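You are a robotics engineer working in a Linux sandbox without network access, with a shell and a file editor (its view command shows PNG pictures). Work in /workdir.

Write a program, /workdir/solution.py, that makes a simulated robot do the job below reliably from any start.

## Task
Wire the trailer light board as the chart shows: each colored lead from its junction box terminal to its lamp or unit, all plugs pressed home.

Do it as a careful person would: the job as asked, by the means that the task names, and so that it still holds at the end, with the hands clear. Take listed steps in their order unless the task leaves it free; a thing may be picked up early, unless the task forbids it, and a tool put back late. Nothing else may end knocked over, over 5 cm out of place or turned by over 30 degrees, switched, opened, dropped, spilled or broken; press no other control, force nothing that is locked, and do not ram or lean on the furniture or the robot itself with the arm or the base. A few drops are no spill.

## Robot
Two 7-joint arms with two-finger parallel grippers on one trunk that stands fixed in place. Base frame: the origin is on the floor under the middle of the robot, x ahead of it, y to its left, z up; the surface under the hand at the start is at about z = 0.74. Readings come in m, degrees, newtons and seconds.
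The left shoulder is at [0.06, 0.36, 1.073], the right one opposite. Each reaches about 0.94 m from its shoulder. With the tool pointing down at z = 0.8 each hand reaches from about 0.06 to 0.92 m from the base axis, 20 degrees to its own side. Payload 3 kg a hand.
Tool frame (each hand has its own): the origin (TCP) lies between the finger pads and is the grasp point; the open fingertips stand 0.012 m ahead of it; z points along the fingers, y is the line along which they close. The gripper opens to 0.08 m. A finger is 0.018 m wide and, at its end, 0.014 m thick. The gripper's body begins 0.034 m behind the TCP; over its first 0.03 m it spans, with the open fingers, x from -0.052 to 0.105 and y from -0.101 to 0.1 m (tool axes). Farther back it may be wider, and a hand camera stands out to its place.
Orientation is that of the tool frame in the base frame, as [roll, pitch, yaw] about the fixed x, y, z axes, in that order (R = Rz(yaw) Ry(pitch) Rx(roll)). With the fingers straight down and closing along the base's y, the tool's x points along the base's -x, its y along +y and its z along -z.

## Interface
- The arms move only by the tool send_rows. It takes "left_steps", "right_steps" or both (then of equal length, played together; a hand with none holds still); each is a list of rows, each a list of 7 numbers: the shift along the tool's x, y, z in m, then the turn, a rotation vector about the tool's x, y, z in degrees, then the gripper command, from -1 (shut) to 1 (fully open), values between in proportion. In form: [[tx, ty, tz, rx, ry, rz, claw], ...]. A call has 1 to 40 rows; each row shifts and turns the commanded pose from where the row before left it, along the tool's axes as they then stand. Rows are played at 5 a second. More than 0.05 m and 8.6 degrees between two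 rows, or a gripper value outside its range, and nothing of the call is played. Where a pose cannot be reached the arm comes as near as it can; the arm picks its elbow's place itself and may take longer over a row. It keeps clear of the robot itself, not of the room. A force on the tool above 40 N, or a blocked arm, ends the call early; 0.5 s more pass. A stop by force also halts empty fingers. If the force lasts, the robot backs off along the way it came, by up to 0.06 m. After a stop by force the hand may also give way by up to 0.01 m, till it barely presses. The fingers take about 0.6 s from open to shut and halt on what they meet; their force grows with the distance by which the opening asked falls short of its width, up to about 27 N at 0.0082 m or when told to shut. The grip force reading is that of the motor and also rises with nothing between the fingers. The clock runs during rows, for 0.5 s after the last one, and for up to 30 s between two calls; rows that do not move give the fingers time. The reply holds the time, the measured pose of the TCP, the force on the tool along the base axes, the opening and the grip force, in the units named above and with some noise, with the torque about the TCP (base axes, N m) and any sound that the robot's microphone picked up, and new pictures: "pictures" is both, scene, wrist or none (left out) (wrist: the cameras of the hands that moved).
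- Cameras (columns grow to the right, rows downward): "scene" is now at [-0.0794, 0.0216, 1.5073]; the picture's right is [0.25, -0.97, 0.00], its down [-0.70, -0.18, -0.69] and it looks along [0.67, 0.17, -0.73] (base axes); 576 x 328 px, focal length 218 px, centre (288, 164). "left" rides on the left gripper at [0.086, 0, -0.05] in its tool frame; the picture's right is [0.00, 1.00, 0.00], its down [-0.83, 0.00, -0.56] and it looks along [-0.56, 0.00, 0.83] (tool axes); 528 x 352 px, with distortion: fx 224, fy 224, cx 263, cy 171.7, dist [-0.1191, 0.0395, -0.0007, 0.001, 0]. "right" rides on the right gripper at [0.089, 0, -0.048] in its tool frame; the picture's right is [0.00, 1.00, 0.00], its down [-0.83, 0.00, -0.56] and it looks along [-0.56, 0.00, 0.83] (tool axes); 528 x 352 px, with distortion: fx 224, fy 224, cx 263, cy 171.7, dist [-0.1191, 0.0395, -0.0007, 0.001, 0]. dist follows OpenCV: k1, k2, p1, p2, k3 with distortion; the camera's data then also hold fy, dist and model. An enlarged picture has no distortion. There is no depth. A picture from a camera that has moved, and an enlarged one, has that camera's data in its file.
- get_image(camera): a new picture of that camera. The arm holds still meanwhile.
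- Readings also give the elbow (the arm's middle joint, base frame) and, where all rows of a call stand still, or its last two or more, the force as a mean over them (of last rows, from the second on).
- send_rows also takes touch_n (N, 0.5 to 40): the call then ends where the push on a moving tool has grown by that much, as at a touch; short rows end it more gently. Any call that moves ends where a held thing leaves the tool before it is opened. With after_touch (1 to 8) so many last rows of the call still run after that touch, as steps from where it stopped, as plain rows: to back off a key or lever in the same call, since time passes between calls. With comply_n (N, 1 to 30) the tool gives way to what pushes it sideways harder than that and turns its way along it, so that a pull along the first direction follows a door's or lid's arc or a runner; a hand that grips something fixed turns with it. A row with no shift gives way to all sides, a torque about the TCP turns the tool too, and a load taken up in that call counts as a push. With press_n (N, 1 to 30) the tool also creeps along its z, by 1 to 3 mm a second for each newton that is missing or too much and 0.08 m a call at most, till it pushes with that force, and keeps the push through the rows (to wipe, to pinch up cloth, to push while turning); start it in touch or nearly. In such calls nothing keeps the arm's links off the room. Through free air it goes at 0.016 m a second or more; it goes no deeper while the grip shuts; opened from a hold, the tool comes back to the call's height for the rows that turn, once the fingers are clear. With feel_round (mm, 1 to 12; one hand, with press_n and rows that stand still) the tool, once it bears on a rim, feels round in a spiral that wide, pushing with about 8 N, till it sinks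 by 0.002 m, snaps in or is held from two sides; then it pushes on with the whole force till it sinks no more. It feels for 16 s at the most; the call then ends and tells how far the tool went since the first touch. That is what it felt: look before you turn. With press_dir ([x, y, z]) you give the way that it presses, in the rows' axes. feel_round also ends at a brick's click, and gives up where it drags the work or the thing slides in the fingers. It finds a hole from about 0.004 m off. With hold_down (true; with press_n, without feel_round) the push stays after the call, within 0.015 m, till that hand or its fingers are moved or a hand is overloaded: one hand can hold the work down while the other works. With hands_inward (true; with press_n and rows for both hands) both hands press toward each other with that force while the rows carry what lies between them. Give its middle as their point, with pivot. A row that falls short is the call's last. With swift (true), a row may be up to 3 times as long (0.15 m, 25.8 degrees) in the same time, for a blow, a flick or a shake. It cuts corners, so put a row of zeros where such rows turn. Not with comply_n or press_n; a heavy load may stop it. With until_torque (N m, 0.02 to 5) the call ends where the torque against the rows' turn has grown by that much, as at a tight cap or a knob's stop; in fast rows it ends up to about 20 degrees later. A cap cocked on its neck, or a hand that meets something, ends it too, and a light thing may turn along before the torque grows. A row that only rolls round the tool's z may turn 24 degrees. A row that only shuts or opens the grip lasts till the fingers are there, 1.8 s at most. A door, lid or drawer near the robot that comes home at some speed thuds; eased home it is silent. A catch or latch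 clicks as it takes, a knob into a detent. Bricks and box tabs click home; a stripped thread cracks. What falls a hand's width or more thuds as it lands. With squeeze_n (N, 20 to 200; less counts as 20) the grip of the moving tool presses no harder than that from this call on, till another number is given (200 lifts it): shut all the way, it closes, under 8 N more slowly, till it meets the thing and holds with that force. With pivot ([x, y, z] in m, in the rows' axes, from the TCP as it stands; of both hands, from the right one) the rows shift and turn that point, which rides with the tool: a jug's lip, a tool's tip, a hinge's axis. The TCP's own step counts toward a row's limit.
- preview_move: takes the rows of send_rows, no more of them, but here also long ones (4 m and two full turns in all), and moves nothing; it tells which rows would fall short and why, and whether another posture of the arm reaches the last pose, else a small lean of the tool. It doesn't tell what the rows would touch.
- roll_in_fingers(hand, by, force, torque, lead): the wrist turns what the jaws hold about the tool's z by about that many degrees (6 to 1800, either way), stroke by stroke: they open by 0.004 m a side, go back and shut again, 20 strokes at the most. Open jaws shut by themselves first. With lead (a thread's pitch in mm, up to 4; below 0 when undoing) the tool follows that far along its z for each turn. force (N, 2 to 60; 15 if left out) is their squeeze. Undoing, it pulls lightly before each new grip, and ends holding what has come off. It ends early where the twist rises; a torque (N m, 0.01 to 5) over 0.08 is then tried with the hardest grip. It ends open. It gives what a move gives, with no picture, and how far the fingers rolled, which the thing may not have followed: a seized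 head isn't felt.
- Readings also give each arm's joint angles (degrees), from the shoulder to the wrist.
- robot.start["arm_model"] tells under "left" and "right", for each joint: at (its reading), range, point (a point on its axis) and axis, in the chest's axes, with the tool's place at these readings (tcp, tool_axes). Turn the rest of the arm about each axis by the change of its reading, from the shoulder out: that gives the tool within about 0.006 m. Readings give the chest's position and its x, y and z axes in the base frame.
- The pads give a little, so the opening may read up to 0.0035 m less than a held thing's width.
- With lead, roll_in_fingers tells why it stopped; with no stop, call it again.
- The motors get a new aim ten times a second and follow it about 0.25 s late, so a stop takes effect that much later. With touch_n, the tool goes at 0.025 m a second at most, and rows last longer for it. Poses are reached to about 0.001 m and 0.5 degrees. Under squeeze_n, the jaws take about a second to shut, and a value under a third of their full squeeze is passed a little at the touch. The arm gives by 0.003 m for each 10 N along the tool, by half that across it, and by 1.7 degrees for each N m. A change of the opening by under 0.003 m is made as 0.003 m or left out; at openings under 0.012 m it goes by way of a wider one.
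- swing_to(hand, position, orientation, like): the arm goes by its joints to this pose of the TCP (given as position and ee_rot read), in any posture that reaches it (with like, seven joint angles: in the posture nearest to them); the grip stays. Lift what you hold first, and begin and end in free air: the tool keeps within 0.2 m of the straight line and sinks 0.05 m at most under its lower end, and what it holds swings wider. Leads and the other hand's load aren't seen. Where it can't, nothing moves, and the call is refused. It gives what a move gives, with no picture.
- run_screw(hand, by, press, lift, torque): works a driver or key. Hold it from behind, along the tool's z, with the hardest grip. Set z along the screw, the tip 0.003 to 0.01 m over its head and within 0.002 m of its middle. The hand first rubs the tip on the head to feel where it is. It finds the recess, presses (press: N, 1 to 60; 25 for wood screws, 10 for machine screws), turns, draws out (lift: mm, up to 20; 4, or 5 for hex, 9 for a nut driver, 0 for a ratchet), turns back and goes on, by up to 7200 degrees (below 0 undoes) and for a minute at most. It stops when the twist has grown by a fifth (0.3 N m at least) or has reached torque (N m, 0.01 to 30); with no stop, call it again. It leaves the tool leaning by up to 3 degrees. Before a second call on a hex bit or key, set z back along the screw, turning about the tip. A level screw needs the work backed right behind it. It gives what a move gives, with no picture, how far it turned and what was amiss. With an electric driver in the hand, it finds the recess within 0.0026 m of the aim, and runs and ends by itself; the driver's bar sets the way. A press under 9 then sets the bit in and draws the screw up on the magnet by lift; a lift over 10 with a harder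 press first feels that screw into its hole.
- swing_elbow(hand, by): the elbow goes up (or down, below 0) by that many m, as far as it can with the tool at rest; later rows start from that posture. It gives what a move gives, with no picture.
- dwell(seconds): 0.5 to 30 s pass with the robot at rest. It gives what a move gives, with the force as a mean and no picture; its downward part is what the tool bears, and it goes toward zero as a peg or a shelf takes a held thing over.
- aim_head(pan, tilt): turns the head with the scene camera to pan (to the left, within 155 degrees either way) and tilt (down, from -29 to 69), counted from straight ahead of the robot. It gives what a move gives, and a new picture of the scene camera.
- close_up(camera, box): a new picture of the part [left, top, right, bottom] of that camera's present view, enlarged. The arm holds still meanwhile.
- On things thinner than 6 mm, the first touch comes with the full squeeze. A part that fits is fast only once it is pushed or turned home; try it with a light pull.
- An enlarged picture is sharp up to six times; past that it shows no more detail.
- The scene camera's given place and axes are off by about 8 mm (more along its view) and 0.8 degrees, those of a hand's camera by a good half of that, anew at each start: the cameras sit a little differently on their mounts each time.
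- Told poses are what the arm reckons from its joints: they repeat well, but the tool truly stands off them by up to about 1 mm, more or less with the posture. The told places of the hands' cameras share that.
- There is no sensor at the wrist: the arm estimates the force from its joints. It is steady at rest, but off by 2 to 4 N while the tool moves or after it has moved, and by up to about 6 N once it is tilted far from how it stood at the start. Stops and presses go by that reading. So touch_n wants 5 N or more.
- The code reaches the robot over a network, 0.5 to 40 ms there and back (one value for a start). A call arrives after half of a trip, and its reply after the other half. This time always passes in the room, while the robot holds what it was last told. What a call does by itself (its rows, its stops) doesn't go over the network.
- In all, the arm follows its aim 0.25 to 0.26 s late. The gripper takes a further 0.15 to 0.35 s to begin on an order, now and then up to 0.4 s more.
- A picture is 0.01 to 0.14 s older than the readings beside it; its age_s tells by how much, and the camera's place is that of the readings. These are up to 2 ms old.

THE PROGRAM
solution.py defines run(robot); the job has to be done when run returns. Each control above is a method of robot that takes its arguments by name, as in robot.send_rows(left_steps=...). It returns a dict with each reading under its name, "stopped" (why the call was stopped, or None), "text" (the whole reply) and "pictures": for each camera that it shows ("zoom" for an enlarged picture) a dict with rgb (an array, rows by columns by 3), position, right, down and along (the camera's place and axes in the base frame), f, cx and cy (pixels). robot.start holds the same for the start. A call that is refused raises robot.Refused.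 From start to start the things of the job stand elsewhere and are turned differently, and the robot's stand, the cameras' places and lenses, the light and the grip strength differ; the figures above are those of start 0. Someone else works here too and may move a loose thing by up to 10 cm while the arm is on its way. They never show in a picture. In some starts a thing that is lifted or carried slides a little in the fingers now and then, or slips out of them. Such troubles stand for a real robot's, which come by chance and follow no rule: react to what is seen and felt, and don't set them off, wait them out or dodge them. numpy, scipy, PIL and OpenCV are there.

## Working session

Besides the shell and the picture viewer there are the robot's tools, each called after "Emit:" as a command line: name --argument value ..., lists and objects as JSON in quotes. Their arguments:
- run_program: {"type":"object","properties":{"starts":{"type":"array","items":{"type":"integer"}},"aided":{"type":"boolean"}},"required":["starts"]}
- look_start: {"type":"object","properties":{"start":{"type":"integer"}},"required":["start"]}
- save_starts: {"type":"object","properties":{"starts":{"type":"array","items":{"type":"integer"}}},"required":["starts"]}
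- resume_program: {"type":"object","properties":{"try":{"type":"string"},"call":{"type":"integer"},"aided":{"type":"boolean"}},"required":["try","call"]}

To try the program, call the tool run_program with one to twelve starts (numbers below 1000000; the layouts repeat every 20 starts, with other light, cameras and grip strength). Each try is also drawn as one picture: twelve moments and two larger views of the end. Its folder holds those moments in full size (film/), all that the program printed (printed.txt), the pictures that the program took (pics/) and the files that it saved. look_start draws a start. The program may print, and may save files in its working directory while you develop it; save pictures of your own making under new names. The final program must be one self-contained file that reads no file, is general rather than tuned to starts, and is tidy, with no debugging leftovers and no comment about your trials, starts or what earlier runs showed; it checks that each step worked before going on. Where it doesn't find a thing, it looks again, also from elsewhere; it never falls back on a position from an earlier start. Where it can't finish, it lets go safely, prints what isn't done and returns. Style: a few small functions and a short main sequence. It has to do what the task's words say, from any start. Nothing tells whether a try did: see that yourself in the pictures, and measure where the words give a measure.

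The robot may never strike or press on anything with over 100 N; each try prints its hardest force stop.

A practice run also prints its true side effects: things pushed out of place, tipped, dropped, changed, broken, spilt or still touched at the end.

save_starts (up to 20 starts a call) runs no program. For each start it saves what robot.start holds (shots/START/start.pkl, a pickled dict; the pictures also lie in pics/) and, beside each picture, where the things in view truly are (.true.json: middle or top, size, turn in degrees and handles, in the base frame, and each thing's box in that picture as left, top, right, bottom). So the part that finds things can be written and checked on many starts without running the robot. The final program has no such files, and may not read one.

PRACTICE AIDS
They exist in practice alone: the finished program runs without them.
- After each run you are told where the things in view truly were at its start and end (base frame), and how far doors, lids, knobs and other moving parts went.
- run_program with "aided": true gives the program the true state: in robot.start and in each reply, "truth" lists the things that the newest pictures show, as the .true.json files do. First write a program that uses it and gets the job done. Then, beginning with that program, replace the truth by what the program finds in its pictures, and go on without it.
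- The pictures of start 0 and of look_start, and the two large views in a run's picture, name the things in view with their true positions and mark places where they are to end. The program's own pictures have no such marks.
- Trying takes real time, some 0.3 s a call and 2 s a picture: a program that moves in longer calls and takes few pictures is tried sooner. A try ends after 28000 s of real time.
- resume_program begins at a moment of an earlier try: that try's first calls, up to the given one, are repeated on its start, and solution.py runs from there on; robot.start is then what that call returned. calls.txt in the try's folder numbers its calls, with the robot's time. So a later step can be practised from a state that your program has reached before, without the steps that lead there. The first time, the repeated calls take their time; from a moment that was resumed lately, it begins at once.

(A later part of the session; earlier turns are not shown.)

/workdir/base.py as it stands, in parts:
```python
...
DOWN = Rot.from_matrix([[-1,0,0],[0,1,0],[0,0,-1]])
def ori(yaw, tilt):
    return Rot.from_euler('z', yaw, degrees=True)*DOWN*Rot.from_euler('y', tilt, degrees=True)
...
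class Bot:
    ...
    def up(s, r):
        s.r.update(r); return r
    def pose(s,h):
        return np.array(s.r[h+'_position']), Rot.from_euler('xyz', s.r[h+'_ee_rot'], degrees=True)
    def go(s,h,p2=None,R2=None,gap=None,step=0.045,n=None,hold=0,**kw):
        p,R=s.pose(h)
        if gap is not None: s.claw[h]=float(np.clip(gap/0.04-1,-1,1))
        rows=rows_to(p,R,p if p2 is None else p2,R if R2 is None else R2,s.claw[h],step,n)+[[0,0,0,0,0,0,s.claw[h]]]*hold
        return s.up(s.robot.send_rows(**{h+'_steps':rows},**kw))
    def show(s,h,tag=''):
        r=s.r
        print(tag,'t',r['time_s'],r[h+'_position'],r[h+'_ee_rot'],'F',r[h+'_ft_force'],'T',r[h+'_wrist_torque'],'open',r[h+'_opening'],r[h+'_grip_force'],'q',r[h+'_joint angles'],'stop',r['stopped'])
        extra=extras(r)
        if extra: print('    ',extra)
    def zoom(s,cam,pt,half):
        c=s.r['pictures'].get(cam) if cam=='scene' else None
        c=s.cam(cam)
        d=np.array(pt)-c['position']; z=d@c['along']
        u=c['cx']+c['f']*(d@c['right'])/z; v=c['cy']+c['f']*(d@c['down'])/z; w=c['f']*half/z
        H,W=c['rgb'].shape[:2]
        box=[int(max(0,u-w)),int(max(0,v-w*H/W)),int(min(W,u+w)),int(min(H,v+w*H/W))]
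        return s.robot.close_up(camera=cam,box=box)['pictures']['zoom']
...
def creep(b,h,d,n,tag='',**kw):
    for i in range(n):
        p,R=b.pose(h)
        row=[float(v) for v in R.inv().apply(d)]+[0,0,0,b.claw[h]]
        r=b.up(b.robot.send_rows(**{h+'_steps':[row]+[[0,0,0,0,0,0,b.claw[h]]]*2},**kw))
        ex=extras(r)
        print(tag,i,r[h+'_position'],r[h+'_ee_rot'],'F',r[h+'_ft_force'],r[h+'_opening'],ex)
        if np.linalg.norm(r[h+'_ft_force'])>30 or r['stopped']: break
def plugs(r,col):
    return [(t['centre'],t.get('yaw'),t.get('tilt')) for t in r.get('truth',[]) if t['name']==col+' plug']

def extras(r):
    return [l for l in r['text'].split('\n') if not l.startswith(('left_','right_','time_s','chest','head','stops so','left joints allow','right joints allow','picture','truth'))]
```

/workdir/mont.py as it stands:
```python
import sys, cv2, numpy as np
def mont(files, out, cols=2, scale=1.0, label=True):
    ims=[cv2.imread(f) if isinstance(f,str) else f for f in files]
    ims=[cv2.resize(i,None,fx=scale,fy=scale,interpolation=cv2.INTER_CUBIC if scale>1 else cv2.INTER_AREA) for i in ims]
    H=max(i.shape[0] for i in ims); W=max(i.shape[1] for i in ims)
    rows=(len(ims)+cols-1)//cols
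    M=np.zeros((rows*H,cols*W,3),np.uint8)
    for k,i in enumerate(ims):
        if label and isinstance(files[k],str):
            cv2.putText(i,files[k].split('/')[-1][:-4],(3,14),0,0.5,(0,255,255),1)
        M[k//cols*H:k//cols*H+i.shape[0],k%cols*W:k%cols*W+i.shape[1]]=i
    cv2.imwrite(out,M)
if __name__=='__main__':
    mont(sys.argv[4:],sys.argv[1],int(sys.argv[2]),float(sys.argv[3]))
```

Emit:
run_program --starts '[0]' --aided true

```text
start 0: the program ran to its end; ended at 35 s after 29 calls; force stops 0; side effects: none; picture: runs/007_start0/film.png
truly, at the start (base frame, m): yellow lead middle [0.65, -0.148, 0.743]; yellow plug middle [0.653, -0.017, 0.747], turned 2.0 degrees; yellow plug middle [0.647, -0.278, 0.747], turned 175.0 degrees; white lead middle [0.493, 0.504, 0.743]; white plug middle [0.486, 0.635, 0.747], turned 4.0 degrees; white plug middle [0.499, 0.373, 0.747], turned -178.0 degrees; blue lead middle [0.525, -0.095, 0.743]; blue plug middle [0.496, 0.032, 0.747], turned 16.0 degrees; blue plug middle [0.555, -0.222, 0.747], turned -170.0 degrees; brown lead middle [0.734, 0.503, 0.743]; brown plug middle [0.732, 0.633, 0.747], turned 1.0 degrees; brown plug middle [0.734, 0.372, 0.747], turned 180.0 degrees; purple lead middle [0.739, -0.164, 0.743]; purple plug middle [0.762, -0.035, 0.747], turned -7.0 degrees; purple plug middle [0.717, -0.293, 0.747], turned 167.0 degrees; green lead middle [0.633, 0.559, 0.743]
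truly, at the end (base frame, m): yellow lead middle [0.65, -0.148, 0.743]; yellow plug middle [0.653, -0.017, 0.747], turned 2.0 degrees; yellow plug middle [0.647, -0.278, 0.747], turned 175.0 degrees; white lead middle [0.639, 0.387, 0.763]; white plug middle [0.601, 0.504, 0.748], turned -144.0 degrees; white plug middle [0.593, 0.293, 0.789], turned -67.0 degrees; blue lead middle [0.525, -0.095, 0.743]; blue plug middle [0.496, 0.032, 0.747], turned 16.0 degrees; blue plug middle [0.555, -0.222, 0.747], turned -170.0 degrees; brown lead middle [0.734, 0.503, 0.743]; brown plug middle [0.732, 0.633, 0.747], turned 1.0 degrees; brown plug middle [0.734, 0.372, 0.747], turned 180.0 degrees; purple lead middle [0.739, -0.164, 0.743]; purple plug middle [0.762, -0.035, 0.747], turned -7.0 degrees; purple plug middle [0.717, -0.293, 0.747], turned 167.0 degrees; green lead middle [0.633, 0.559, 0.743]
down t 8.6 [0.4987, 0.3739, 0.756] [179.9, -45.1, -88.2] F [2.6, 0.8, 0.7] T [0.23, 0.13, -0.35] open 0.0352 0.0 q [-14.3, 30.0, 0.2, 133.6, 63.5, 50.5, 21.1] stop None
grip t 10.3 [0.4987, 0.3738, 0.7561] [180.0, -45.1, -88.2] F [2.6, 0.7, 0.9] T [0.24, 0.15, -0.38] open 0.013 27.1 q [-14.3, 30.0, 0.2, 133.6, 63.5, 50.5, 21.1] stop None
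lift t 11.7 [0.4704, 0.36, 0.8493] [179.8, -45.1, -88.1] F [0.8, 1.1, 0.3] T [0.23, 0.18, -0.42] open 0.013 26.5 q [-13.1, 11.3, -0.9, 144.5, 58.5, 54.5, 29.5] stop None
turn t 15.7 [0.4998, 0.3299, 0.8608] [-180.0, 45.1, -179.5] F [-1.5, 0.0, 1.9] T [0.01, -0.02, 0.16] open 0.013 26.9 q [87.0, 25.7, -72.0, 149.2, 163.9, 21.2, -135.9] stop None
[([0.555, 0.459, 0.761], -57.0, 28), ([0.509, 0.33, 0.86], 172.0, 8)]
above t 17.6 [0.5655, 0.3036, 0.8216] [179.6, 44.9, 179.8] F [-1.3, 0.1, 2.3] T [-0.15, 0.08, 0.03] open 0.013 27.0 q [77.2, 43.6, -58.6, 136.5, 157.7, 23.7, -116.2] stop None
[([0.567, 0.456, 0.755], -46.0, 53), ([0.575, 0.304, 0.821], 171.0, 8)]
ins 0 [0.5665, 0.3035, 0.8199] [179.6, 44.9, 179.8] F [-0.9, -0.6, 2.6] 0.013 []
ins 1 [0.5663, 0.3037, 0.8176] [179.6, 44.9, 179.8] F [-0.9, -1.1, 2.1] 0.013 []
ins 2 [0.5663, 0.3038, 0.8158] [179.6, 44.9, 179.8] F [-0.3, 0.6, 2.6] 0.013 []
ins 3 [0.5662, 0.3038, 0.8136] [179.6, 44.9, 179.7] F [-0.5, 0.2, 3.4] 0.013 []
ins 4 [0.5662, 0.3037, 0.8119] [179.6, 44.9, 179.7] F [-1.0, 0.5, 2.7] 0.013 []
ins 5 [0.5663, 0.3037, 0.81] [179.6, 44.9, 179.8] F [-1.4, 0.4, 2.9] 0.013 []
ins 6 [0.5661, 0.304, 0.808] [179.6, 44.9, 179.8] F [-0.8, 0.2, 2.5] 0.013 []
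ins 7 [0.5664, 0.3036, 0.8059] [179.6, 44.9, 179.8] F [-0.3, 0.0, 2.7] 0.013 []
ins 8 [0.5664, 0.3037, 0.8059] [179.7, 45.1, 179.8] F [-0.6, 0.0, 8.7] 0.013 []
ins 9 [0.5663, 0.3037, 0.8059] [179.7, 45.2, 179.9] F [-0.7, 0.0, 15.1] 0.013 []
ins 10 [0.5662, 0.3037, 0.8059] [179.8, 45.3, 179.9] F [-0.7, 0.0, 21.5] 0.013 []
ins 11 [0.5663, 0.3037, 0.8058] [179.8, 45.5, -180.0] F [-0.5, -0.1, 27.8] 0.0128 []
ins 12 [0.567, 0.3034, 0.8049] [179.9, 45.7, 180.0] F [1.1, -0.2, 31.2] 0.0128 []
[([0.601, 0.504, 0.748], -144.0, 87), ([0.593, 0.293, 0.789], -67.0, 91)]
```

```bash
cd /workdir; d=$(ls -d runs/* | tail -1); python3 mont.py view/a.png 3 1.0 $(ls $d/pics/*zoom.png | tail -3)
```

```text
(no output)
```

View /workdir/view/a.png

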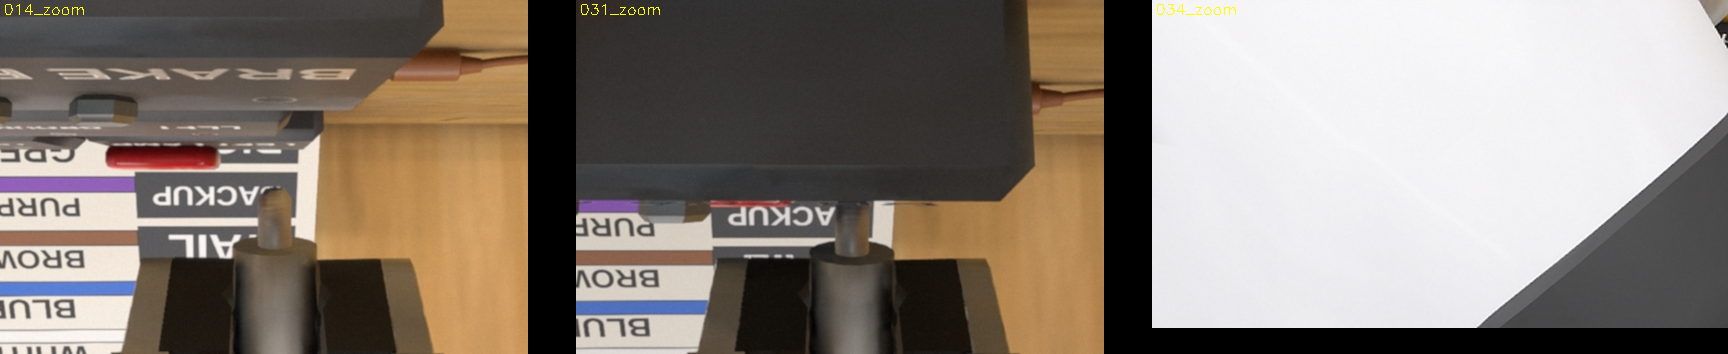

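```bash
cd /workdir; cat >> base.py <<'EOF'
def inhand(b,h,col):
    """true plug centre and pin direction in the tool frame"""
    r=b.robot.get_image(camera=h); p,R=b.pose(h)
    c,yaw,tilt=min(plugs(r,col),key=lambda t:np.linalg.norm(np.array(t[0])-p))
    a=np.radians(yaw); t=np.radians(tilt)
    print('   truth',c,yaw,tilt,'centre in tool',R.inv().apply(np.array(c)-p))
    return np.array(c),yaw,tilt
EOF
cat > exp.py <<'EOF'
def trial(b,h,col,c,yaw,tilt,S):
    robot=b.robot
    R=ori(yaw,tilt); t=np.radians(tilt)
    zt=0.7413+0.012*np.cos(t)+0.009*np.sin(t)
    b.go(h,c+[0,0,0.08],R,gap=0.035)
    b.go(h,[c[0],c[1],zt],R,step=0.02,hold=1); b.show(h,'down')
    b.go(h,gap=0,hold=3); b.show(h,'grip')
    b.go(h,[c[0],c[1],0.83],R,step=0.03)
    b.go(h,[0.56,0.36,0.83],ori(90,0),step=0.03); inhand(b,h,col)
    b.go(h,[0.56,0.348,0.7965],ori(90,0),step=0.02,hold=1); b.show(h,'wall')
    robot.close_up(camera=h,box=[200,170,326,290])
    for k in range(5):
        creep(b,h,[0,-0.003,0],2,'piv'); inhand(b,h,col)
        if np.linalg.norm(b.r[h+'_ft_force'])>25: break
    robot.close_up(camera=h,box=[200,170,326,290])
    p,R=b.pose(h)
    b.go(h,p+[0,0.02,0.0],step=0.01); b.go(h,p+[0,0.02,0.05],step=0.03); inhand(b,h,col)
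    robot.close_up(camera=h,box=[200,170,326,290])
def run(robot):
    b=Bot(robot); h='left'
    b.go('right',[0.5,-0.2,1.0])
    trial(b,h,'white',np.array([0.499,0.373,0.747]),92,45,None)
    b.go(h,[0.42,0.3,0.8]); b.go(h,gap=0.04,hold=2); b.go(h,[0.45,0.3,0.9])
    trial(b,h,'green',np.array([0.621,0.428,0.747]),84,30,None)
EOF
cat base.py exp.py > solution.py
```

```text
(no output)
```

Emit:
run_program --starts '[0]' --aided true

```text
start 0: the program ran to its end; ended at 52 s after 60 calls; force stops 0; side effects: tl green lead b is still touched; tl green lead is still touched; picture: runs/008_start0/film.png
truly, at the start (base frame, m): yellow lead middle [0.65, -0.148, 0.743]; yellow plug middle [0.653, -0.017, 0.747], turned 2.0 degrees; yellow plug middle [0.647, -0.278, 0.747], turned 175.0 degrees; white lead middle [0.493, 0.504, 0.743]; white plug middle [0.486, 0.635, 0.747], turned 4.0 degrees; white plug middle [0.499, 0.373, 0.747], turned -178.0 degrees; blue lead middle [0.525, -0.095, 0.743]; blue plug middle [0.496, 0.032, 0.747], turned 16.0 degrees; blue plug middle [0.555, -0.222, 0.747], turned -170.0 degrees; brown lead middle [0.734, 0.503, 0.743]; brown plug middle [0.732, 0.633, 0.747], turned 1.0 degrees; brown plug middle [0.734, 0.372, 0.747], turned 180.0 degrees; purple lead middle [0.739, -0.164, 0.743]; purple plug middle [0.762, -0.035, 0.747], turned -7.0 degrees; purple plug middle [0.717, -0.293, 0.747], turned 167.0 degrees; green lead middle [0.633, 0.559, 0.743]
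truly, at the end (base frame, m): yellow lead middle [0.65, -0.148, 0.743]; yellow plug middle [0.653, -0.017, 0.747], turned 2.0 degrees; yellow plug middle [0.647, -0.278, 0.747], turned 175.0 degrees; white lead middle [0.435, 0.414, 0.748]; white plug middle [0.496, 0.53, 0.747], turned -32.0 degrees; white plug middle [0.396, 0.293, 0.747], turned -175.0 degrees; blue lead middle [0.525, -0.095, 0.743]; blue plug middle [0.496, 0.032, 0.747], turned 16.0 degrees; blue plug middle [0.555, -0.222, 0.747], turned -170.0 degrees; brown lead middle [0.734, 0.503, 0.743]; brown plug middle [0.732, 0.633, 0.747], turned 1.0 degrees; brown plug middle [0.734, 0.372, 0.747], turned 180.0 degrees; purple lead middle [0.739, -0.164, 0.743]; purple plug middle [0.762, -0.035, 0.747], turned -7.0 degrees; purple plug middle [0.717, -0.293, 0.747], turned 167.0 degrees; green lead middle [0.574, 0.433, 0.847]
02.0 44 centre in tool [-0.0058  0.0001  0.0062]
piv 0 [0.5606, 0.3318, 0.7976] [-179.9, 0.6, -89.4] F [-0.7, 12.2, 3.7] 0.0132 []
piv 1 [0.5608, 0.3287, 0.7979] [180.0, 0.5, -89.5] F [-0.1, 11.7, 3.5] 0.0132 []
   truth [0.56, 0.336, 0.792] -100.0 26 centre in tool [-0.0073  0.0007  0.006 ]
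piv 0 [0.561, 0.3258, 0.7994] [-179.8, 0.5, -89.4] F [-0.1, 11.4, 7.8] 0.0132 []
piv 1 [0.561, 0.3225, 0.8004] [-179.8, 0.5, -89.4] F [-0.1, 10.7, 8.2] 0.0132 []
   truth [0.561, 0.331, 0.795] -99.0 11 centre in tool [-0.0085 -0.0001  0.0055]
   truth [0.561, 0.351, 0.845] -99.0 17 centre in tool [-0.0088  0.      0.0058]
down t 33.1 [0.6209, 0.4283, 0.7554] [-179.9, -29.9, -96.1] F [1.6, 0.4, 0.7] T [0.14, 0.26, -0.01] open 0.0352 0.2 q [3.7, 41.5, -17.8, 109.9, 52.6, 54.3, 32.0] stop None
grip t 34.8 [0.6208, 0.4283, 0.7554] [-179.9, -29.9, -96.1] F [1.8, 0.1, 0.5] T [0.1, 0.28, 0.0] open 0.013 27.0 q [3.7, 41.5, -17.9, 109.9, 52.6, 54.3, 32.0] stop None
   truth [0.56, 0.365, 0.822] -107.0 60 centre in tool [-0.0046  0.0005  0.0073]
wall t 38.4 [0.5604, 0.3477, 0.7969] [179.9, -0.1, -89.9] F [0.4, -0.7, -1.0] T [0.08, -0.04, 0.04] open 0.013 27.0 q [33.8, 26.5, -28.5, 134.7, 30.9, 24.8, 69.4] stop None
piv 0 [0.5599, 0.3444, 0.797] [179.9, -0.1, -89.9] F [0.1, -0.3, -0.8] 0.013 []
piv 1 [0.5604, 0.3416, 0.7967] [179.9, -0.1, -89.9] F [-0.4, 0.7, 1.1] 0.013 []
   truth [0.56, 0.346, 0.789] -107.0 61 centre in tool [-0.0044  0.0004  0.0077]
piv 0 [0.5601, 0.3407, 0.7969] [179.9, 0.0, -89.7] F [0.9, 6.0, 1.2] 0.013 []
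piv 1 [0.5601, 0.3407, 0.7969] [179.9, 0.3, -89.6] F [-0.8, 12.5, 2.2] 0.013 []
   truth [0.56, 0.345, 0.79] -107.0 60 centre in tool [-0.0043  0.0001  0.0069]
piv 0 [0.56, 0.3405, 0.7971] [-179.9, 0.6, -89.4] F [-0.3, 19.0, 2.4] 0.013 []
piv 1 [0.5598, 0.3387, 0.7991] [-179.8, 0.6, -89.3] F [-1.4, 21.0, 6.0] 0.013 []
   truth [0.61, 0.581, 0.75] -93.0 76 centre in tool [-0.2411 -0.053   0.0518]
piv 0 [0.5603, 0.3291, 0.7985] [-179.9, 0.2, -89.7] F [0.0, 7.5, 3.0] 0.0132 []
piv 1 [0.5605, 0.3288, 0.7986] [-179.8, 0.4, -89.5] F [0.7, 12.7, 4.5] 0.0132 []
   truth [0.596, 0.541, 0.753] -108.0 60 centre in tool [-0.2116 -0.0372  0.0472]
piv 0 [0.5607, 0.3269, 0.7994] [-179.8, 0.5, -89.4] F [-3.1, 14.8, 7.0] 0.0132 []
piv 1 [0.5606, 0.3226, 0.8002] [-179.8, 0.4, -89.5] F [-1.2, 10.5, 10.5] 0.0136 []
   truth [0.595, 0.532, 0.753] -112.0 60 centre in tool [-0.2088 -0.0361  0.0488]
   truth [0.56, 0.349, 0.846] -99.0 10 centre in tool [-0.0065  0.0005  0.0045]
```

```bash
cd /workdir; d=$(ls -d runs/* | tail -1); cut -c1-150 $d/printed.txt | head -24; python3 mont.py view/a.png 3 1.0 $(ls $d/pics/*zoom.png)
```

```text
down t 7.1 [0.4994, 0.3736, 0.7559] [-179.9, -45.0, -88.2] F [2.1, 0.6, -0.2] T [0.03, 0.23, -0.22] open 0.0352 0.1 q [-11.3, 30.1, -2.6, 133.5, 64.9,
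grip t 8.8 [0.4994, 0.3735, 0.7558] [-179.9, -45.0, -88.2] F [2.1, 0.5, -0.2] T [0.01, 0.24, -0.22] open 0.013 27.2 q [-11.3, 30.1, -2.6, 133.5, 64.9,
   truth [0.56, 0.367, 0.824] -104.0 46 centre in tool [-0.0063  0.0002  0.0062]
wall t 12.8 [0.56, 0.3484, 0.7959] [-180.0, 0.2, -89.7] F [0.3, -0.9, -0.4] T [0.02, -0.11, 0.25] open 0.013 25.8 q [17.7, 23.6, -14.2, 136.0, 15.0, 2
piv 0 [0.5597, 0.3448, 0.796] [-180.0, 0.2, -89.7] F [0.1, 0.1, 0.1] 0.013 []
piv 1 [0.5596, 0.342, 0.7962] [-180.0, 0.2, -89.7] F [0.0, -0.3, -0.4] 0.013 []
   truth [0.559, 0.348, 0.79] -103.0 45 centre in tool [-0.006   0.0006  0.0062]
piv 0 [0.5593, 0.339, 0.7961] [-180.0, 0.2, -89.7] F [0.2, -0.3, -0.4] 0.013 []
piv 1 [0.5604, 0.3361, 0.7962] [-180.0, 0.2, -89.7] F [-0.5, 0.5, -0.6] 0.013 []
   truth [0.56, 0.342, 0.79] -103.0 45 centre in tool [-0.0059  0.0004  0.0062]
piv 0 [0.5601, 0.3352, 0.796] [-179.9, 0.4, -89.6] F [1.5, 5.5, -0.8] 0.013 []
piv 1 [0.5602, 0.3351, 0.7961] [180.0, 0.6, -89.4] F [-0.8, 12.6, 0.7] 0.013 []
   truth [0.56, 0.341, 0.79] -102.0 44 centre in tool [-0.0058  0.0001  0.0062]
piv 0 [0.5606, 0.3318, 0.7976] [-179.9, 0.6, -89.4] F [-0.7, 12.2, 3.7] 0.0132 []
piv 1 [0.5608, 0.3287, 0.7979] [180.0, 0.5, -89.5] F [-0.1, 11.7, 3.5] 0.0132 []
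   truth [0.56, 0.336, 0.792] -100.0 26 centre in tool [-0.0073  0.0007  0.006 ]
piv 0 [0.561, 0.3258, 0.7994] [-179.8, 0.5, -89.4] F [-0.1, 11.4, 7.8] 0.0132 []
piv 1 [0.561, 0.3225, 0.8004] [-179.8, 0.5, -89.4] F [-0.1, 10.7, 8.2] 0.0132 []
   truth [0.561, 0.331, 0.795] -99.0 11 centre in tool [-0.0085 -0.0001  0.0055]
   truth [0.561, 0.351, 0.845] -99.0 17 centre in tool [-0.0088  0.      0.0058]
down t 33.1 [0.6209, 0.4283, 0.7554] [-179.9, -29.9, -96.1] F [1.6, 0.4, 0.7] T [0.14, 0.26, -0.01] open 0.0352 0.2 q [3.7, 41.5, -17.8, 109.9, 52.6, 
grip t 34.8 [0.6208, 0.4283, 0.7554] [-179.9, -29.9, -96.1] F [1.8, 0.1, 0.5] T [0.1, 0.28, 0.0] open 0.013 27.0 q [3.7, 41.5, -17.9, 109.9, 52.6, 54.
   truth [0.56, 0.365, 0.822] -107.0 60 centre in tool [-0.0046  0.0005  0.0073]
wall t 38.4 [0.5604, 0.3477, 0.7969] [179.9, -0.1, -89.9] F [0.4, -0.7, -1.0] T [0.08, -0.04, 0.04] open 0.013 27.0 q [33.8, 26.5, -28.5, 134.7, 30.9,
```

View /workdir/view/a.png

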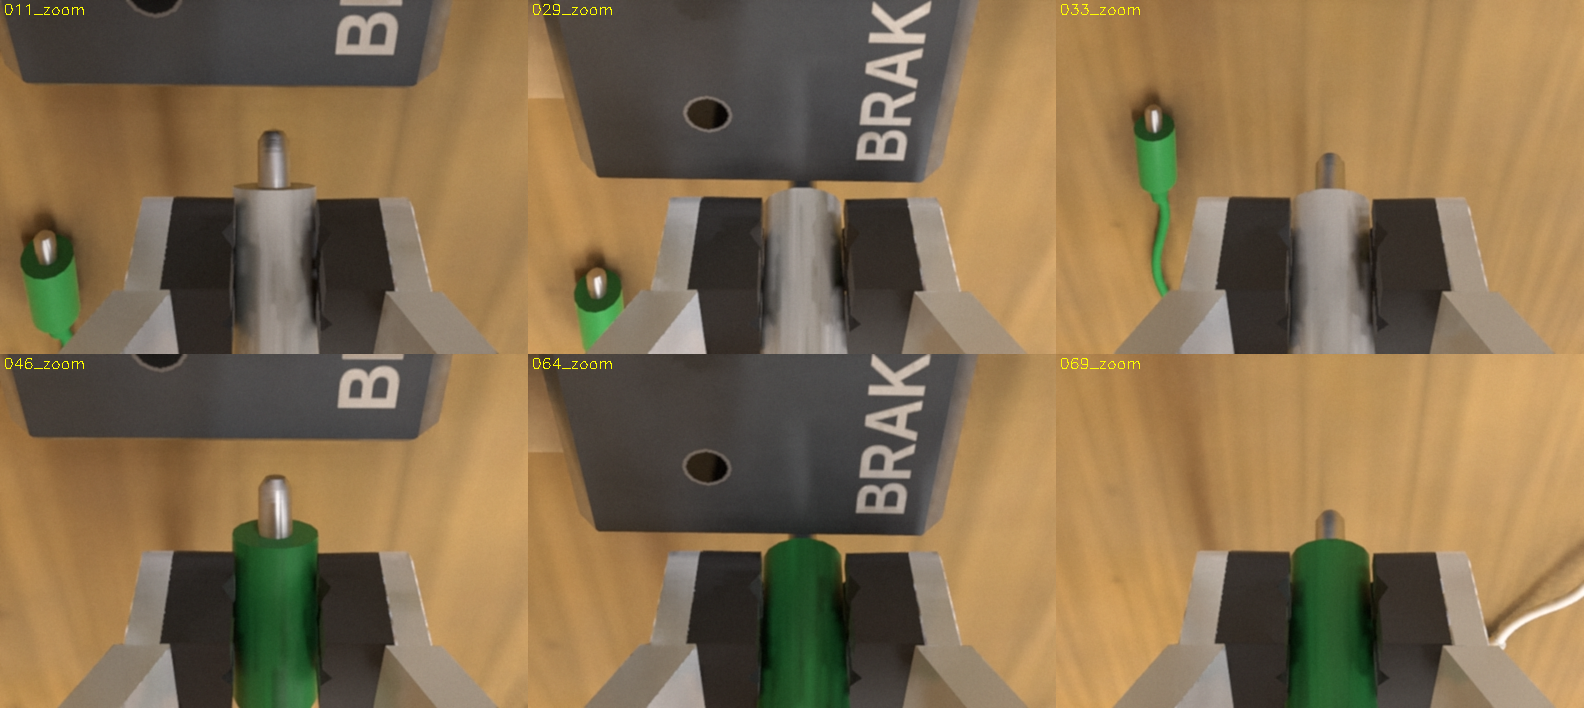

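```bash
cd /workdir; cat > exp.py <<'EOF'
def run(robot):
    b=Bot(robot)
    M=np.array([0.5,0.0,0.95])
    for (yl,tl,yr,tr) in [(90,50,-90,50),(90,45,90,-45),(90,35,-90,35),(90,60,90,-30)]:
        Rl,Rr=ori(yl,tl),ori(yr,tr)
        b.go('left',M+[0,0.2,0.05]); b.go('right',M+[0,-0.2,0.05])
        b.go('left',M+[0,0.1,0.05],Rl,gap=0.014); b.go('right',M+[0,-0.1,0.05],Rr,gap=0.014)
        b.go('left',M+[0,0.012,0],Rl); b.show('left','L')
        for d in (0.06,0.035,0.02,0.012):
            b.go('right',M+[0,-d,0],Rr,step=0.01); b.show('right','R%.3f'%d)
        b.zoom('scene',M,0.25)
EOF
cat base.py exp.py > solution.py
```

```text
(no output)
```

Emit:
run_program --starts '[0]'

```text
start 0: the program ran to its end; ended at 63 s after 40 calls; force stops 5, the hardest at 65 N; side effects: none; picture: runs/009_start0/film.png
truly, at the start (base frame, m): yellow lead middle [0.65, -0.148, 0.743]; yellow plug middle [0.653, -0.017, 0.747], turned 2.0 degrees; yellow plug middle [0.647, -0.278, 0.747], turned 175.0 degrees; white lead middle [0.493, 0.504, 0.743]; white plug middle [0.486, 0.635, 0.747], turned 4.0 degrees; white plug middle [0.499, 0.373, 0.747], turned -178.0 degrees; blue lead middle [0.525, -0.095, 0.743]; blue plug middle [0.496, 0.032, 0.747], turned 16.0 degrees; blue plug middle [0.555, -0.222, 0.747], turned -170.0 degrees; brown lead middle [0.734, 0.503, 0.743]; brown plug middle [0.732, 0.633, 0.747], turned 1.0 degrees; brown plug middle [0.734, 0.372, 0.747], turned 180.0 degrees; purple lead middle [0.739, -0.164, 0.743]; purple plug middle [0.762, -0.035, 0.747], turned -7.0 degrees; purple plug middle [0.717, -0.293, 0.747], turned 167.0 degrees; green lead middle [0.633, 0.559, 0.743]
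truly, at the end (base frame, m): yellow lead middle [0.65, -0.148, 0.743]; yellow plug middle [0.653, -0.017, 0.747], turned 2.0 degrees; yellow plug middle [0.647, -0.278, 0.747], turned 175.0 degrees; white lead middle [0.493, 0.504, 0.743]; white plug middle [0.486, 0.635, 0.747], turned 4.0 degrees; white plug middle [0.499, 0.373, 0.747], turned -178.0 degrees; blue lead middle [0.525, -0.095, 0.743]; blue plug middle [0.496, 0.032, 0.747], turned 16.0 degrees; blue plug middle [0.555, -0.222, 0.747], turned -170.0 degrees; brown lead middle [0.734, 0.503, 0.743]; brown plug middle [0.732, 0.633, 0.747], turned 1.0 degrees; brown plug middle [0.734, 0.372, 0.747], turned 180.0 degrees; purple lead middle [0.739, -0.164, 0.743]; purple plug middle [0.762, -0.035, 0.747], turned -7.0 degrees; purple plug middle [0.717, -0.293, 0.747], turned 167.0 degrees; green lead middle [0.633, 0.559, 0.743]
0136 0.0 q [24.5, 6.6, 5.6, 134.8, 74.0, 39.0, -121.1] stop None
R0.020 t 31.9 [0.5002, -0.02, 0.9499] [-179.5, 45.0, -89.9] F [3.9, -1.6, 1.3] T [0.41, 0.17, 0.43] open 0.0136 0.0 q [25.4, 7.5, 6.6, 133.8, 75.6, 37.2, -121.0] stop None
R0.012 t 32.6 [0.5009, -0.0146, 0.9503] [179.8, 44.9, -90.5] F [5.2, -5.7, 1.2] T [0.3, 0.28, 0.65] open 0.0136 0.1 q [25.7, 8.0, 6.8, 133.1, 75.0, 37.0, -119.7] stop None
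L t 43.9 [0.4999, 0.0121, 0.9494] [-179.9, -34.7, -90.3] F [1.3, 0.5, -0.2] T [0.11, 0.1, -0.14] open 0.0136 0.1 q [16.5, 8.1, 18.8, 132.9, 56.6, 30.9, 76.8] stop None
R0.060 t 45.8 [0.5033, -0.064, 0.9612] [179.1, -38.6, 90.8] F [-1.1, -13.9, 24.4] T [2.17, 0.19, 0.6] open 0.0136 0.1 q [14.7, 3.1, 13.6, 136.9, 62.6, 37.1, 66.8] stop None
R0.035 t 47.0 [0.5045, -0.0485, 0.9592] [179.8, -39.0, 90.0] F [2.5, 1.0, 0.8] T [-0.02, 0.19, 0.33] open 0.0136 0.0 q [15.1, 4.6, 14.8, 135.5, 63.5, 36.3, 67.7] stop stopped in row 4 (right hand): the force on the tool passed its limit at 43 N (the readings are from after the stop) (hand on the other arm); the commanded pose is now the measured one
     ['stopped in row 4 (right hand): the force on the tool passed its limit at 43 N (the readings are from after the stop) (hand on the other arm); the commanded pose is now the measured one']
R0.020 t 48.4 [0.5025, -0.0242, 0.9548] [179.6, -35.2, 89.7] F [3.4, -6.8, 10.7] T [0.79, 0.34, 0.33] open 0.0136 0.0 q [17.7, 6.6, 16.2, 133.8, 57.9, 31.9, 75.4] stop None
R0.012 t 49.9 [0.5035, -0.0154, 0.9533] [179.6, -36.4, 89.8] F [3.4, -19.7, 18.7] T [1.9, 0.27, 0.42] open 0.0136 0.0 q [-5.7, 9.5, 40.8, 133.4, 55.2, 28.7, 76.7] stop None
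L t 57.8 [0.4997, 0.0113, 0.9504] [179.7, -60.0, -89.8] F [0.3, -0.5, 0.1] T [0.2, 0.08, -0.31] open 0.0136 0.0 q [9.6, 10.5, 18.9, 133.7, 90.4, 47.2, 43.3] stop None
R0.060 t 60.2 [0.5005, -0.0588, 0.9498] [-179.4, 30.1, -88.9] F [2.6, -1.1, 1.6] T [0.18, 0.08, 0.42] open 0.0136 0.0 q [-6.3, 5.2, 37.4, 136.9, 46.9, 31.5, -99.5] stop None
R0.035 t 61.4 [0.5002, -0.0355, 0.95] [179.8, 29.9, -90.4] F [1.8, 0.1, 0.2] T [0.15, 0.1, 0.27] open 0.0136 0.2 q [-4.2, 7.2, 37.9, 135.2, 44.5, 29.7, -94.3] stop None
R0.020 t 62.3 [0.4998, -0.0198, 0.9501] [179.8, 29.9, -89.9] F [2.6, -1.3, -1.2] T [0.27, 0.18, 0.16] open 0.0136 0.0 q [-2.9, 8.7, 38.2, 133.9, 43.0, 28.8, -92.3] stop None
R0.012 t 63.0 [0.5006, -0.0124, 0.9503] [-179.8, 30.4, -89.7] F [1.9, -4.0, 0.0] T [0.33, 0.09, 0.39] open 0.0136 0.1 q [-2.5, 9.4, 38.5, 133.3, 43.4, 27.8, -92.3] stop None
```

```bash
cd /workdir; d=$(ls -d runs/* | tail -1); sed -e 's/ T \[[^]]*\]//' $d/printed.txt | cut -c1-260 | head -14; python3 mont.py view/a.png 2 1.0 $(ls $d/pics/*zoom.png)
```

```text
L t 11.9 [0.5, 0.0125, 0.9506] [179.9, -49.9, -90.1] F [0.9, 0.8, 1.3] open 0.0136 0.1 q [16.7, 8.8, 14.8, 133.2, 80.5, 39.6, 54.0] stop None
R0.060 t 13.8 [0.5001, -0.0598, 0.9509] [179.7, -50.3, 90.0] F [6.2, 0.6, -0.5] open 0.0136 0.2 q [20.5, 5.4, 5.1, 137.2, 79.7, 44.3, 51.0] stop None
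R0.035 t 14.9 [0.5004, -0.0349, 0.9493] [-179.5, -50.2, 89.4] F [4.4, -2.0, 0.6] open 0.0136 0.0 q [22.0, 7.2, 6.6, 135.0, 80.7, 42.5, 52.6] stop None
R0.020 t 15.8 [0.5021, -0.0253, 0.9509] [179.7, -51.6, 90.1] F [6.6, -11.3, -1.0] open 0.0136 0.1 q [22.1, 8.0, 7.1, 134.1, 82.7, 42.6, 51.1] stop None
R0.012 t 16.7 [0.5027, -0.0169, 0.9518] [-179.8, -52.0, 89.6] F [4.0, -23.3, 1.8] open 0.0136 0.0 q [22.5, 8.6, 7.6, 133.3, 83.3, 42.3, 51.6] stop None
L t 27.9 [0.4996, 0.012, 0.9496] [179.8, -44.8, -89.6] F [0.3, 1.2, 0.3] open 0.0136 0.1 q [16.8, 8.4, 16.4, 133.1, 74.0, 35.7, 60.8] stop None
R0.060 t 29.8 [0.4993, -0.06, 0.9501] [179.9, 44.9, -89.8] F [3.4, -1.1, -0.3] open 0.0136 0.1 q [23.1, 4.8, 4.1, 137.0, 73.1, 40.9, -122.7] stop None
R0.035 t 30.9 [0.5004, -0.0344, 0.9502] [179.9, 44.9, -89.8] F [2.1, -0.4, 1.6] open 0.0136 0.0 q [24.5, 6.6, 5.6, 134.8, 74.0, 39.0, -121.1] stop None
R0.020 t 31.9 [0.5002, -0.02, 0.9499] [-179.5, 45.0, -89.9] F [3.9, -1.6, 1.3] open 0.0136 0.0 q [25.4, 7.5, 6.6, 133.8, 75.6, 37.2, -121.0] stop None
R0.012 t 32.6 [0.5009, -0.0146, 0.9503] [179.8, 44.9, -90.5] F [5.2, -5.7, 1.2] open 0.0136 0.1 q [25.7, 8.0, 6.8, 133.1, 75.0, 37.0, -119.7] stop None
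L t 43.9 [0.4999, 0.0121, 0.9494] [-179.9, -34.7, -90.3] F [1.3, 0.5, -0.2] open 0.0136 0.1 q [16.5, 8.1, 18.8, 132.9, 56.6, 30.9, 76.8] stop None
R0.060 t 45.8 [0.5033, -0.064, 0.9612] [179.1, -38.6, 90.8] F [-1.1, -13.9, 24.4] open 0.0136 0.1 q [14.7, 3.1, 13.6, 136.9, 62.6, 37.1, 66.8] stop None
R0.035 t 47.0 [0.5045, -0.0485, 0.9592] [179.8, -39.0, 90.0] F [2.5, 1.0, 0.8] open 0.0136 0.0 q [15.1, 4.6, 14.8, 135.5, 63.5, 36.3, 67.7] stop stopped in row 4 (right hand): the force on the tool passed its limit at 43 N (the readings are from after the stop
     ['stopped in row 4 (right hand): the force on the tool passed its limit at 43 N (the readings are from after the stop) (hand on the other arm); the commanded pose is now the measured one']
```

View /workdir/view/a.png

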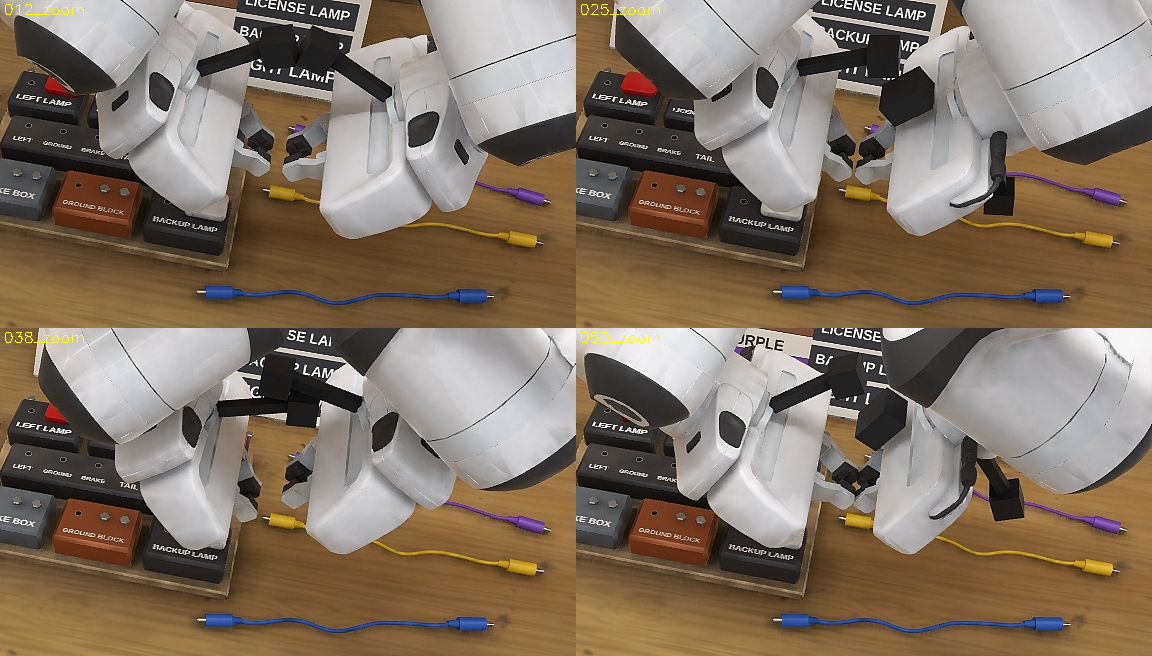

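```bash
cd /workdir
cat > proto.py <<'EOF'
UP=np.array([0,0,1.])
def unit(v): v=np.array(v,float); return v/np.linalg.norm(v)
def frame(z,x):
    z=unit(z); x=unit(np.array(x,float)-np.dot(x,z)*z)
    return Rot.from_matrix(np.c_[x,np.cross(z,x),z])
def RZ(a): return Rot.from_euler('z',a,degrees=True)
def RY(a): return Rot.from_euler('y',a,degrees=True)
SIDE={'left':1,'right':-1}; OTHER={'left':'right','right':'left'}
def heading(h,R):
    """twist about vertical (unwrapped into the hand's range) and swing"""
    q=(R*DOWN.inv()).as_quat(); yaw=np.degrees(2*np.arctan2(q[2],q[3]))
    mid=-65*SIDE[h]; yaw=(yaw-mid+180)%360-180+mid
    return yaw,(R*DOWN.inv()*RZ(-yaw)).as_rotvec()
def path(h,p,R,p2,R2,step):
    y1,s1=heading(h,R); y2,s2=heading(h,R2)
    n=int(max(1,np.ceil(np.linalg.norm(p2-p)/step),np.ceil((abs(y2-y1)**2+np.degrees(np.linalg.norm(s2-s1))**2)**.5/7)))
    return [(p+(p2-p)*t,Rot.from_rotvec(s1+(s2-s1)*t)*RZ(y1+(y2-y1)*t)*DOWN) for t in np.arange(1,n+1)/n]
def mv(b,h,*way,gap=None,step=0.04,hold=0,**kw):
    if gap is not None: b.claw[h]=float(np.clip(gap/0.04-1,-1,1))
    p,R=b.pose(h); rows=[]
    for p2,R2 in way:
        for q,Q in path(h,p,R,np.array(p2,float),R2,step):
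            rows.append([float(v) for v in np.r_[R.inv().apply(q-p),np.degrees((R.inv()*Q).as_rotvec()),b.claw[h]]]); p,R=q,Q
    rows+=[[0,0,0,0,0,0,b.claw[h]]]*hold
    while rows:
        r=b.up(b.robot.send_rows(**{h+'_steps':rows[:40]},**kw)); rows=rows[40:]
        if r['stopped']: break
    pm,Rm=b.pose(h)
    if r['stopped'] or np.linalg.norm(pm-p)>0.003 or extras(r): print('  !',h,'err',pm-p,round(np.degrees((Rm.inv()*R).magnitude()),1),r[h+'_ft_force'],r[h+'_joint angles'],extras(r))
    return r
def truth(b,h,col,near):
    r=b.robot.get_image(camera=h)
    c,yaw,tilt=min(plugs(r,col),key=lambda t:np.linalg.norm(np.array(t[0])-near))
    return np.array(c),RZ(yaw).apply([0,1,0]),tilt
def pick(b,h,col,near):
    p,R=b.pose(h)
    mv(b,h,([near[0],near[1],0.9],ori(0,0)),gap=0.034)
    c,d,tilt=truth(b,h,col,near); print('pick',col,c,d,tilt)
    R=frame(-UP,d); p=c+0.013*d; p[2]=0.7537
    mv(b,h,(p+0.07*UP,R),hold=1)
    c,d,tilt=truth(b,h,col,c); R=frame(-UP,d); p=c+0.013*d; p[2]=0.7537
    mv(b,h,(p+0.02*UP,R),(p,R),step=0.02,hold=1)
    mv(b,h,gap=0,hold=3); print('   gripped',b.r[h+'_opening'])
    return p,R
ALPHA=12
def handover(b,g,H,az=0):
    i=OTHER[g]; s=SIDE[g]
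    d=RZ(az).apply(unit([0,s,-1])); zg=RZ(az).apply(unit([0,-s,-1])); fw=RZ(az).apply([1,0,0])
    Rg=frame(zg,d)
    mv(b,g,(H-0.0067*zg,Rg),step=0.03)
    pg,Rg=b.pose(g); d=Rg.apply([1,0,0]); tip=pg+Rg.apply([0.011,0,0.0067])
    xi=Rg.apply([0,1,0]); xi*=-np.sign(xi@fw)
    Ri=frame(d,xi)*RY(-ALPHA); pi=tip-0.032*d-Ri.apply([0,0,0.005])
    mv(b,i,(pi+Ri.apply([0.05,0,-0.08]),Ri),gap=0.036)
    mv(b,i,(pi+Ri.apply([0.04,0,-0.008]),Ri),(pi,Ri),step=0.015,hold=1)
    b.zoom('scene',tip,0.15)
    mv(b,i,gap=0,hold=3); print('   taken',b.r[i+'_opening'],b.r[i+'_ft_force'],b.r[g+'_ft_force'])
    mv(b,g,gap=0.034,hold=2)
    mv(b,g,(pg+Rg.apply([0.02,0,-0.05]),Rg),([0.42,0.42*s,1.02],ori(0,0)))
    b.robot.close_up(camera=i,box=[200,150,326,270])
def insert(b,h,col,S,yaw,via):
    R=ori(yaw,-ALPHA); off=-R.apply([0,0,0.005])+0.032*UP
    mv(b,h,*[(np.array(v)+off,R) for v in via],(S+off+0.02*UP,R),step=0.025)
    mv(b,h,(S+off+0.004*UP,R),hold=1)
    p,_=b.pose(h); c,_,tilt=truth(b,h,col,p); print('   above: centre off',c-S-0.028*UP,'tilt',tilt,'tcp off',p-S-off)
    b.robot.close_up(camera=h,box=[200,150,326,270])
    creep(b,h,[0,0,-0.003],7,'   ins')
    p,R=b.pose(h)
    mv(b,h,gap=0.026,hold=2); mv(b,h,(p+0.10*UP,R),step=0.025)
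    print('   after',truth(b,h,col,S))
    mv(b,h,([0.42,0.42*SIDE[h],1.02],ori(0,0)))
    b.zoom('scene',B0+[-0.06,0,0],0.28)
B0=np.array([0.6544,0.180,0.782])
J=[B0+[0,0.105-0.042*k,0] for k in range(6)]; FAR=[B0+[0.075,0.124-0.1*k,0] for k in range(3)]; NEAR=[B0+[-0.079,0.124-0.1*k,0] for k in range(3)]
def lead(b,g,col,near,S1,S2,yaw1,yaw2):
    i=OTHER[g]
    p,R=pick(b,g,col,near)
    mv(b,g,([p[0],p[1]-0.1*SIDE[g],1.05],R))
    handover(b,g,np.array([0.43,0.1,1.05]))
    insert(b,i,col,S1,yaw1,[[S1[0]-0.22,S1[1],1.02],[S1[0]-0.2,S1[1],0.95],[S1[0]-0.08,S1[1],0.84]])
    p,R=pick(b,g,col,S1+[-0.19,0,-0.035])
    mv(b,g,(p+[0.03,0,0.1],R),step=0.025)
    handover(b,g,S1+[-0.11,0.02*SIDE[g],0.11])
    insert(b,i,col,S2,yaw2,[S2+[-0.03,0,0.08]])
EOF
cat > exp.py <<'EOF'
def run(robot):
    b=Bot(robot)
    mv(b,'left',([0.42,0.42,1.02],ori(0,0)))
    lead(b,'right','yellow',np.array([0.647,-0.278,0.747]),J[0],FAR[0],-90,0)
EOF
cat base.py proto.py exp.py > solution.py
```

```text
(no output)
```

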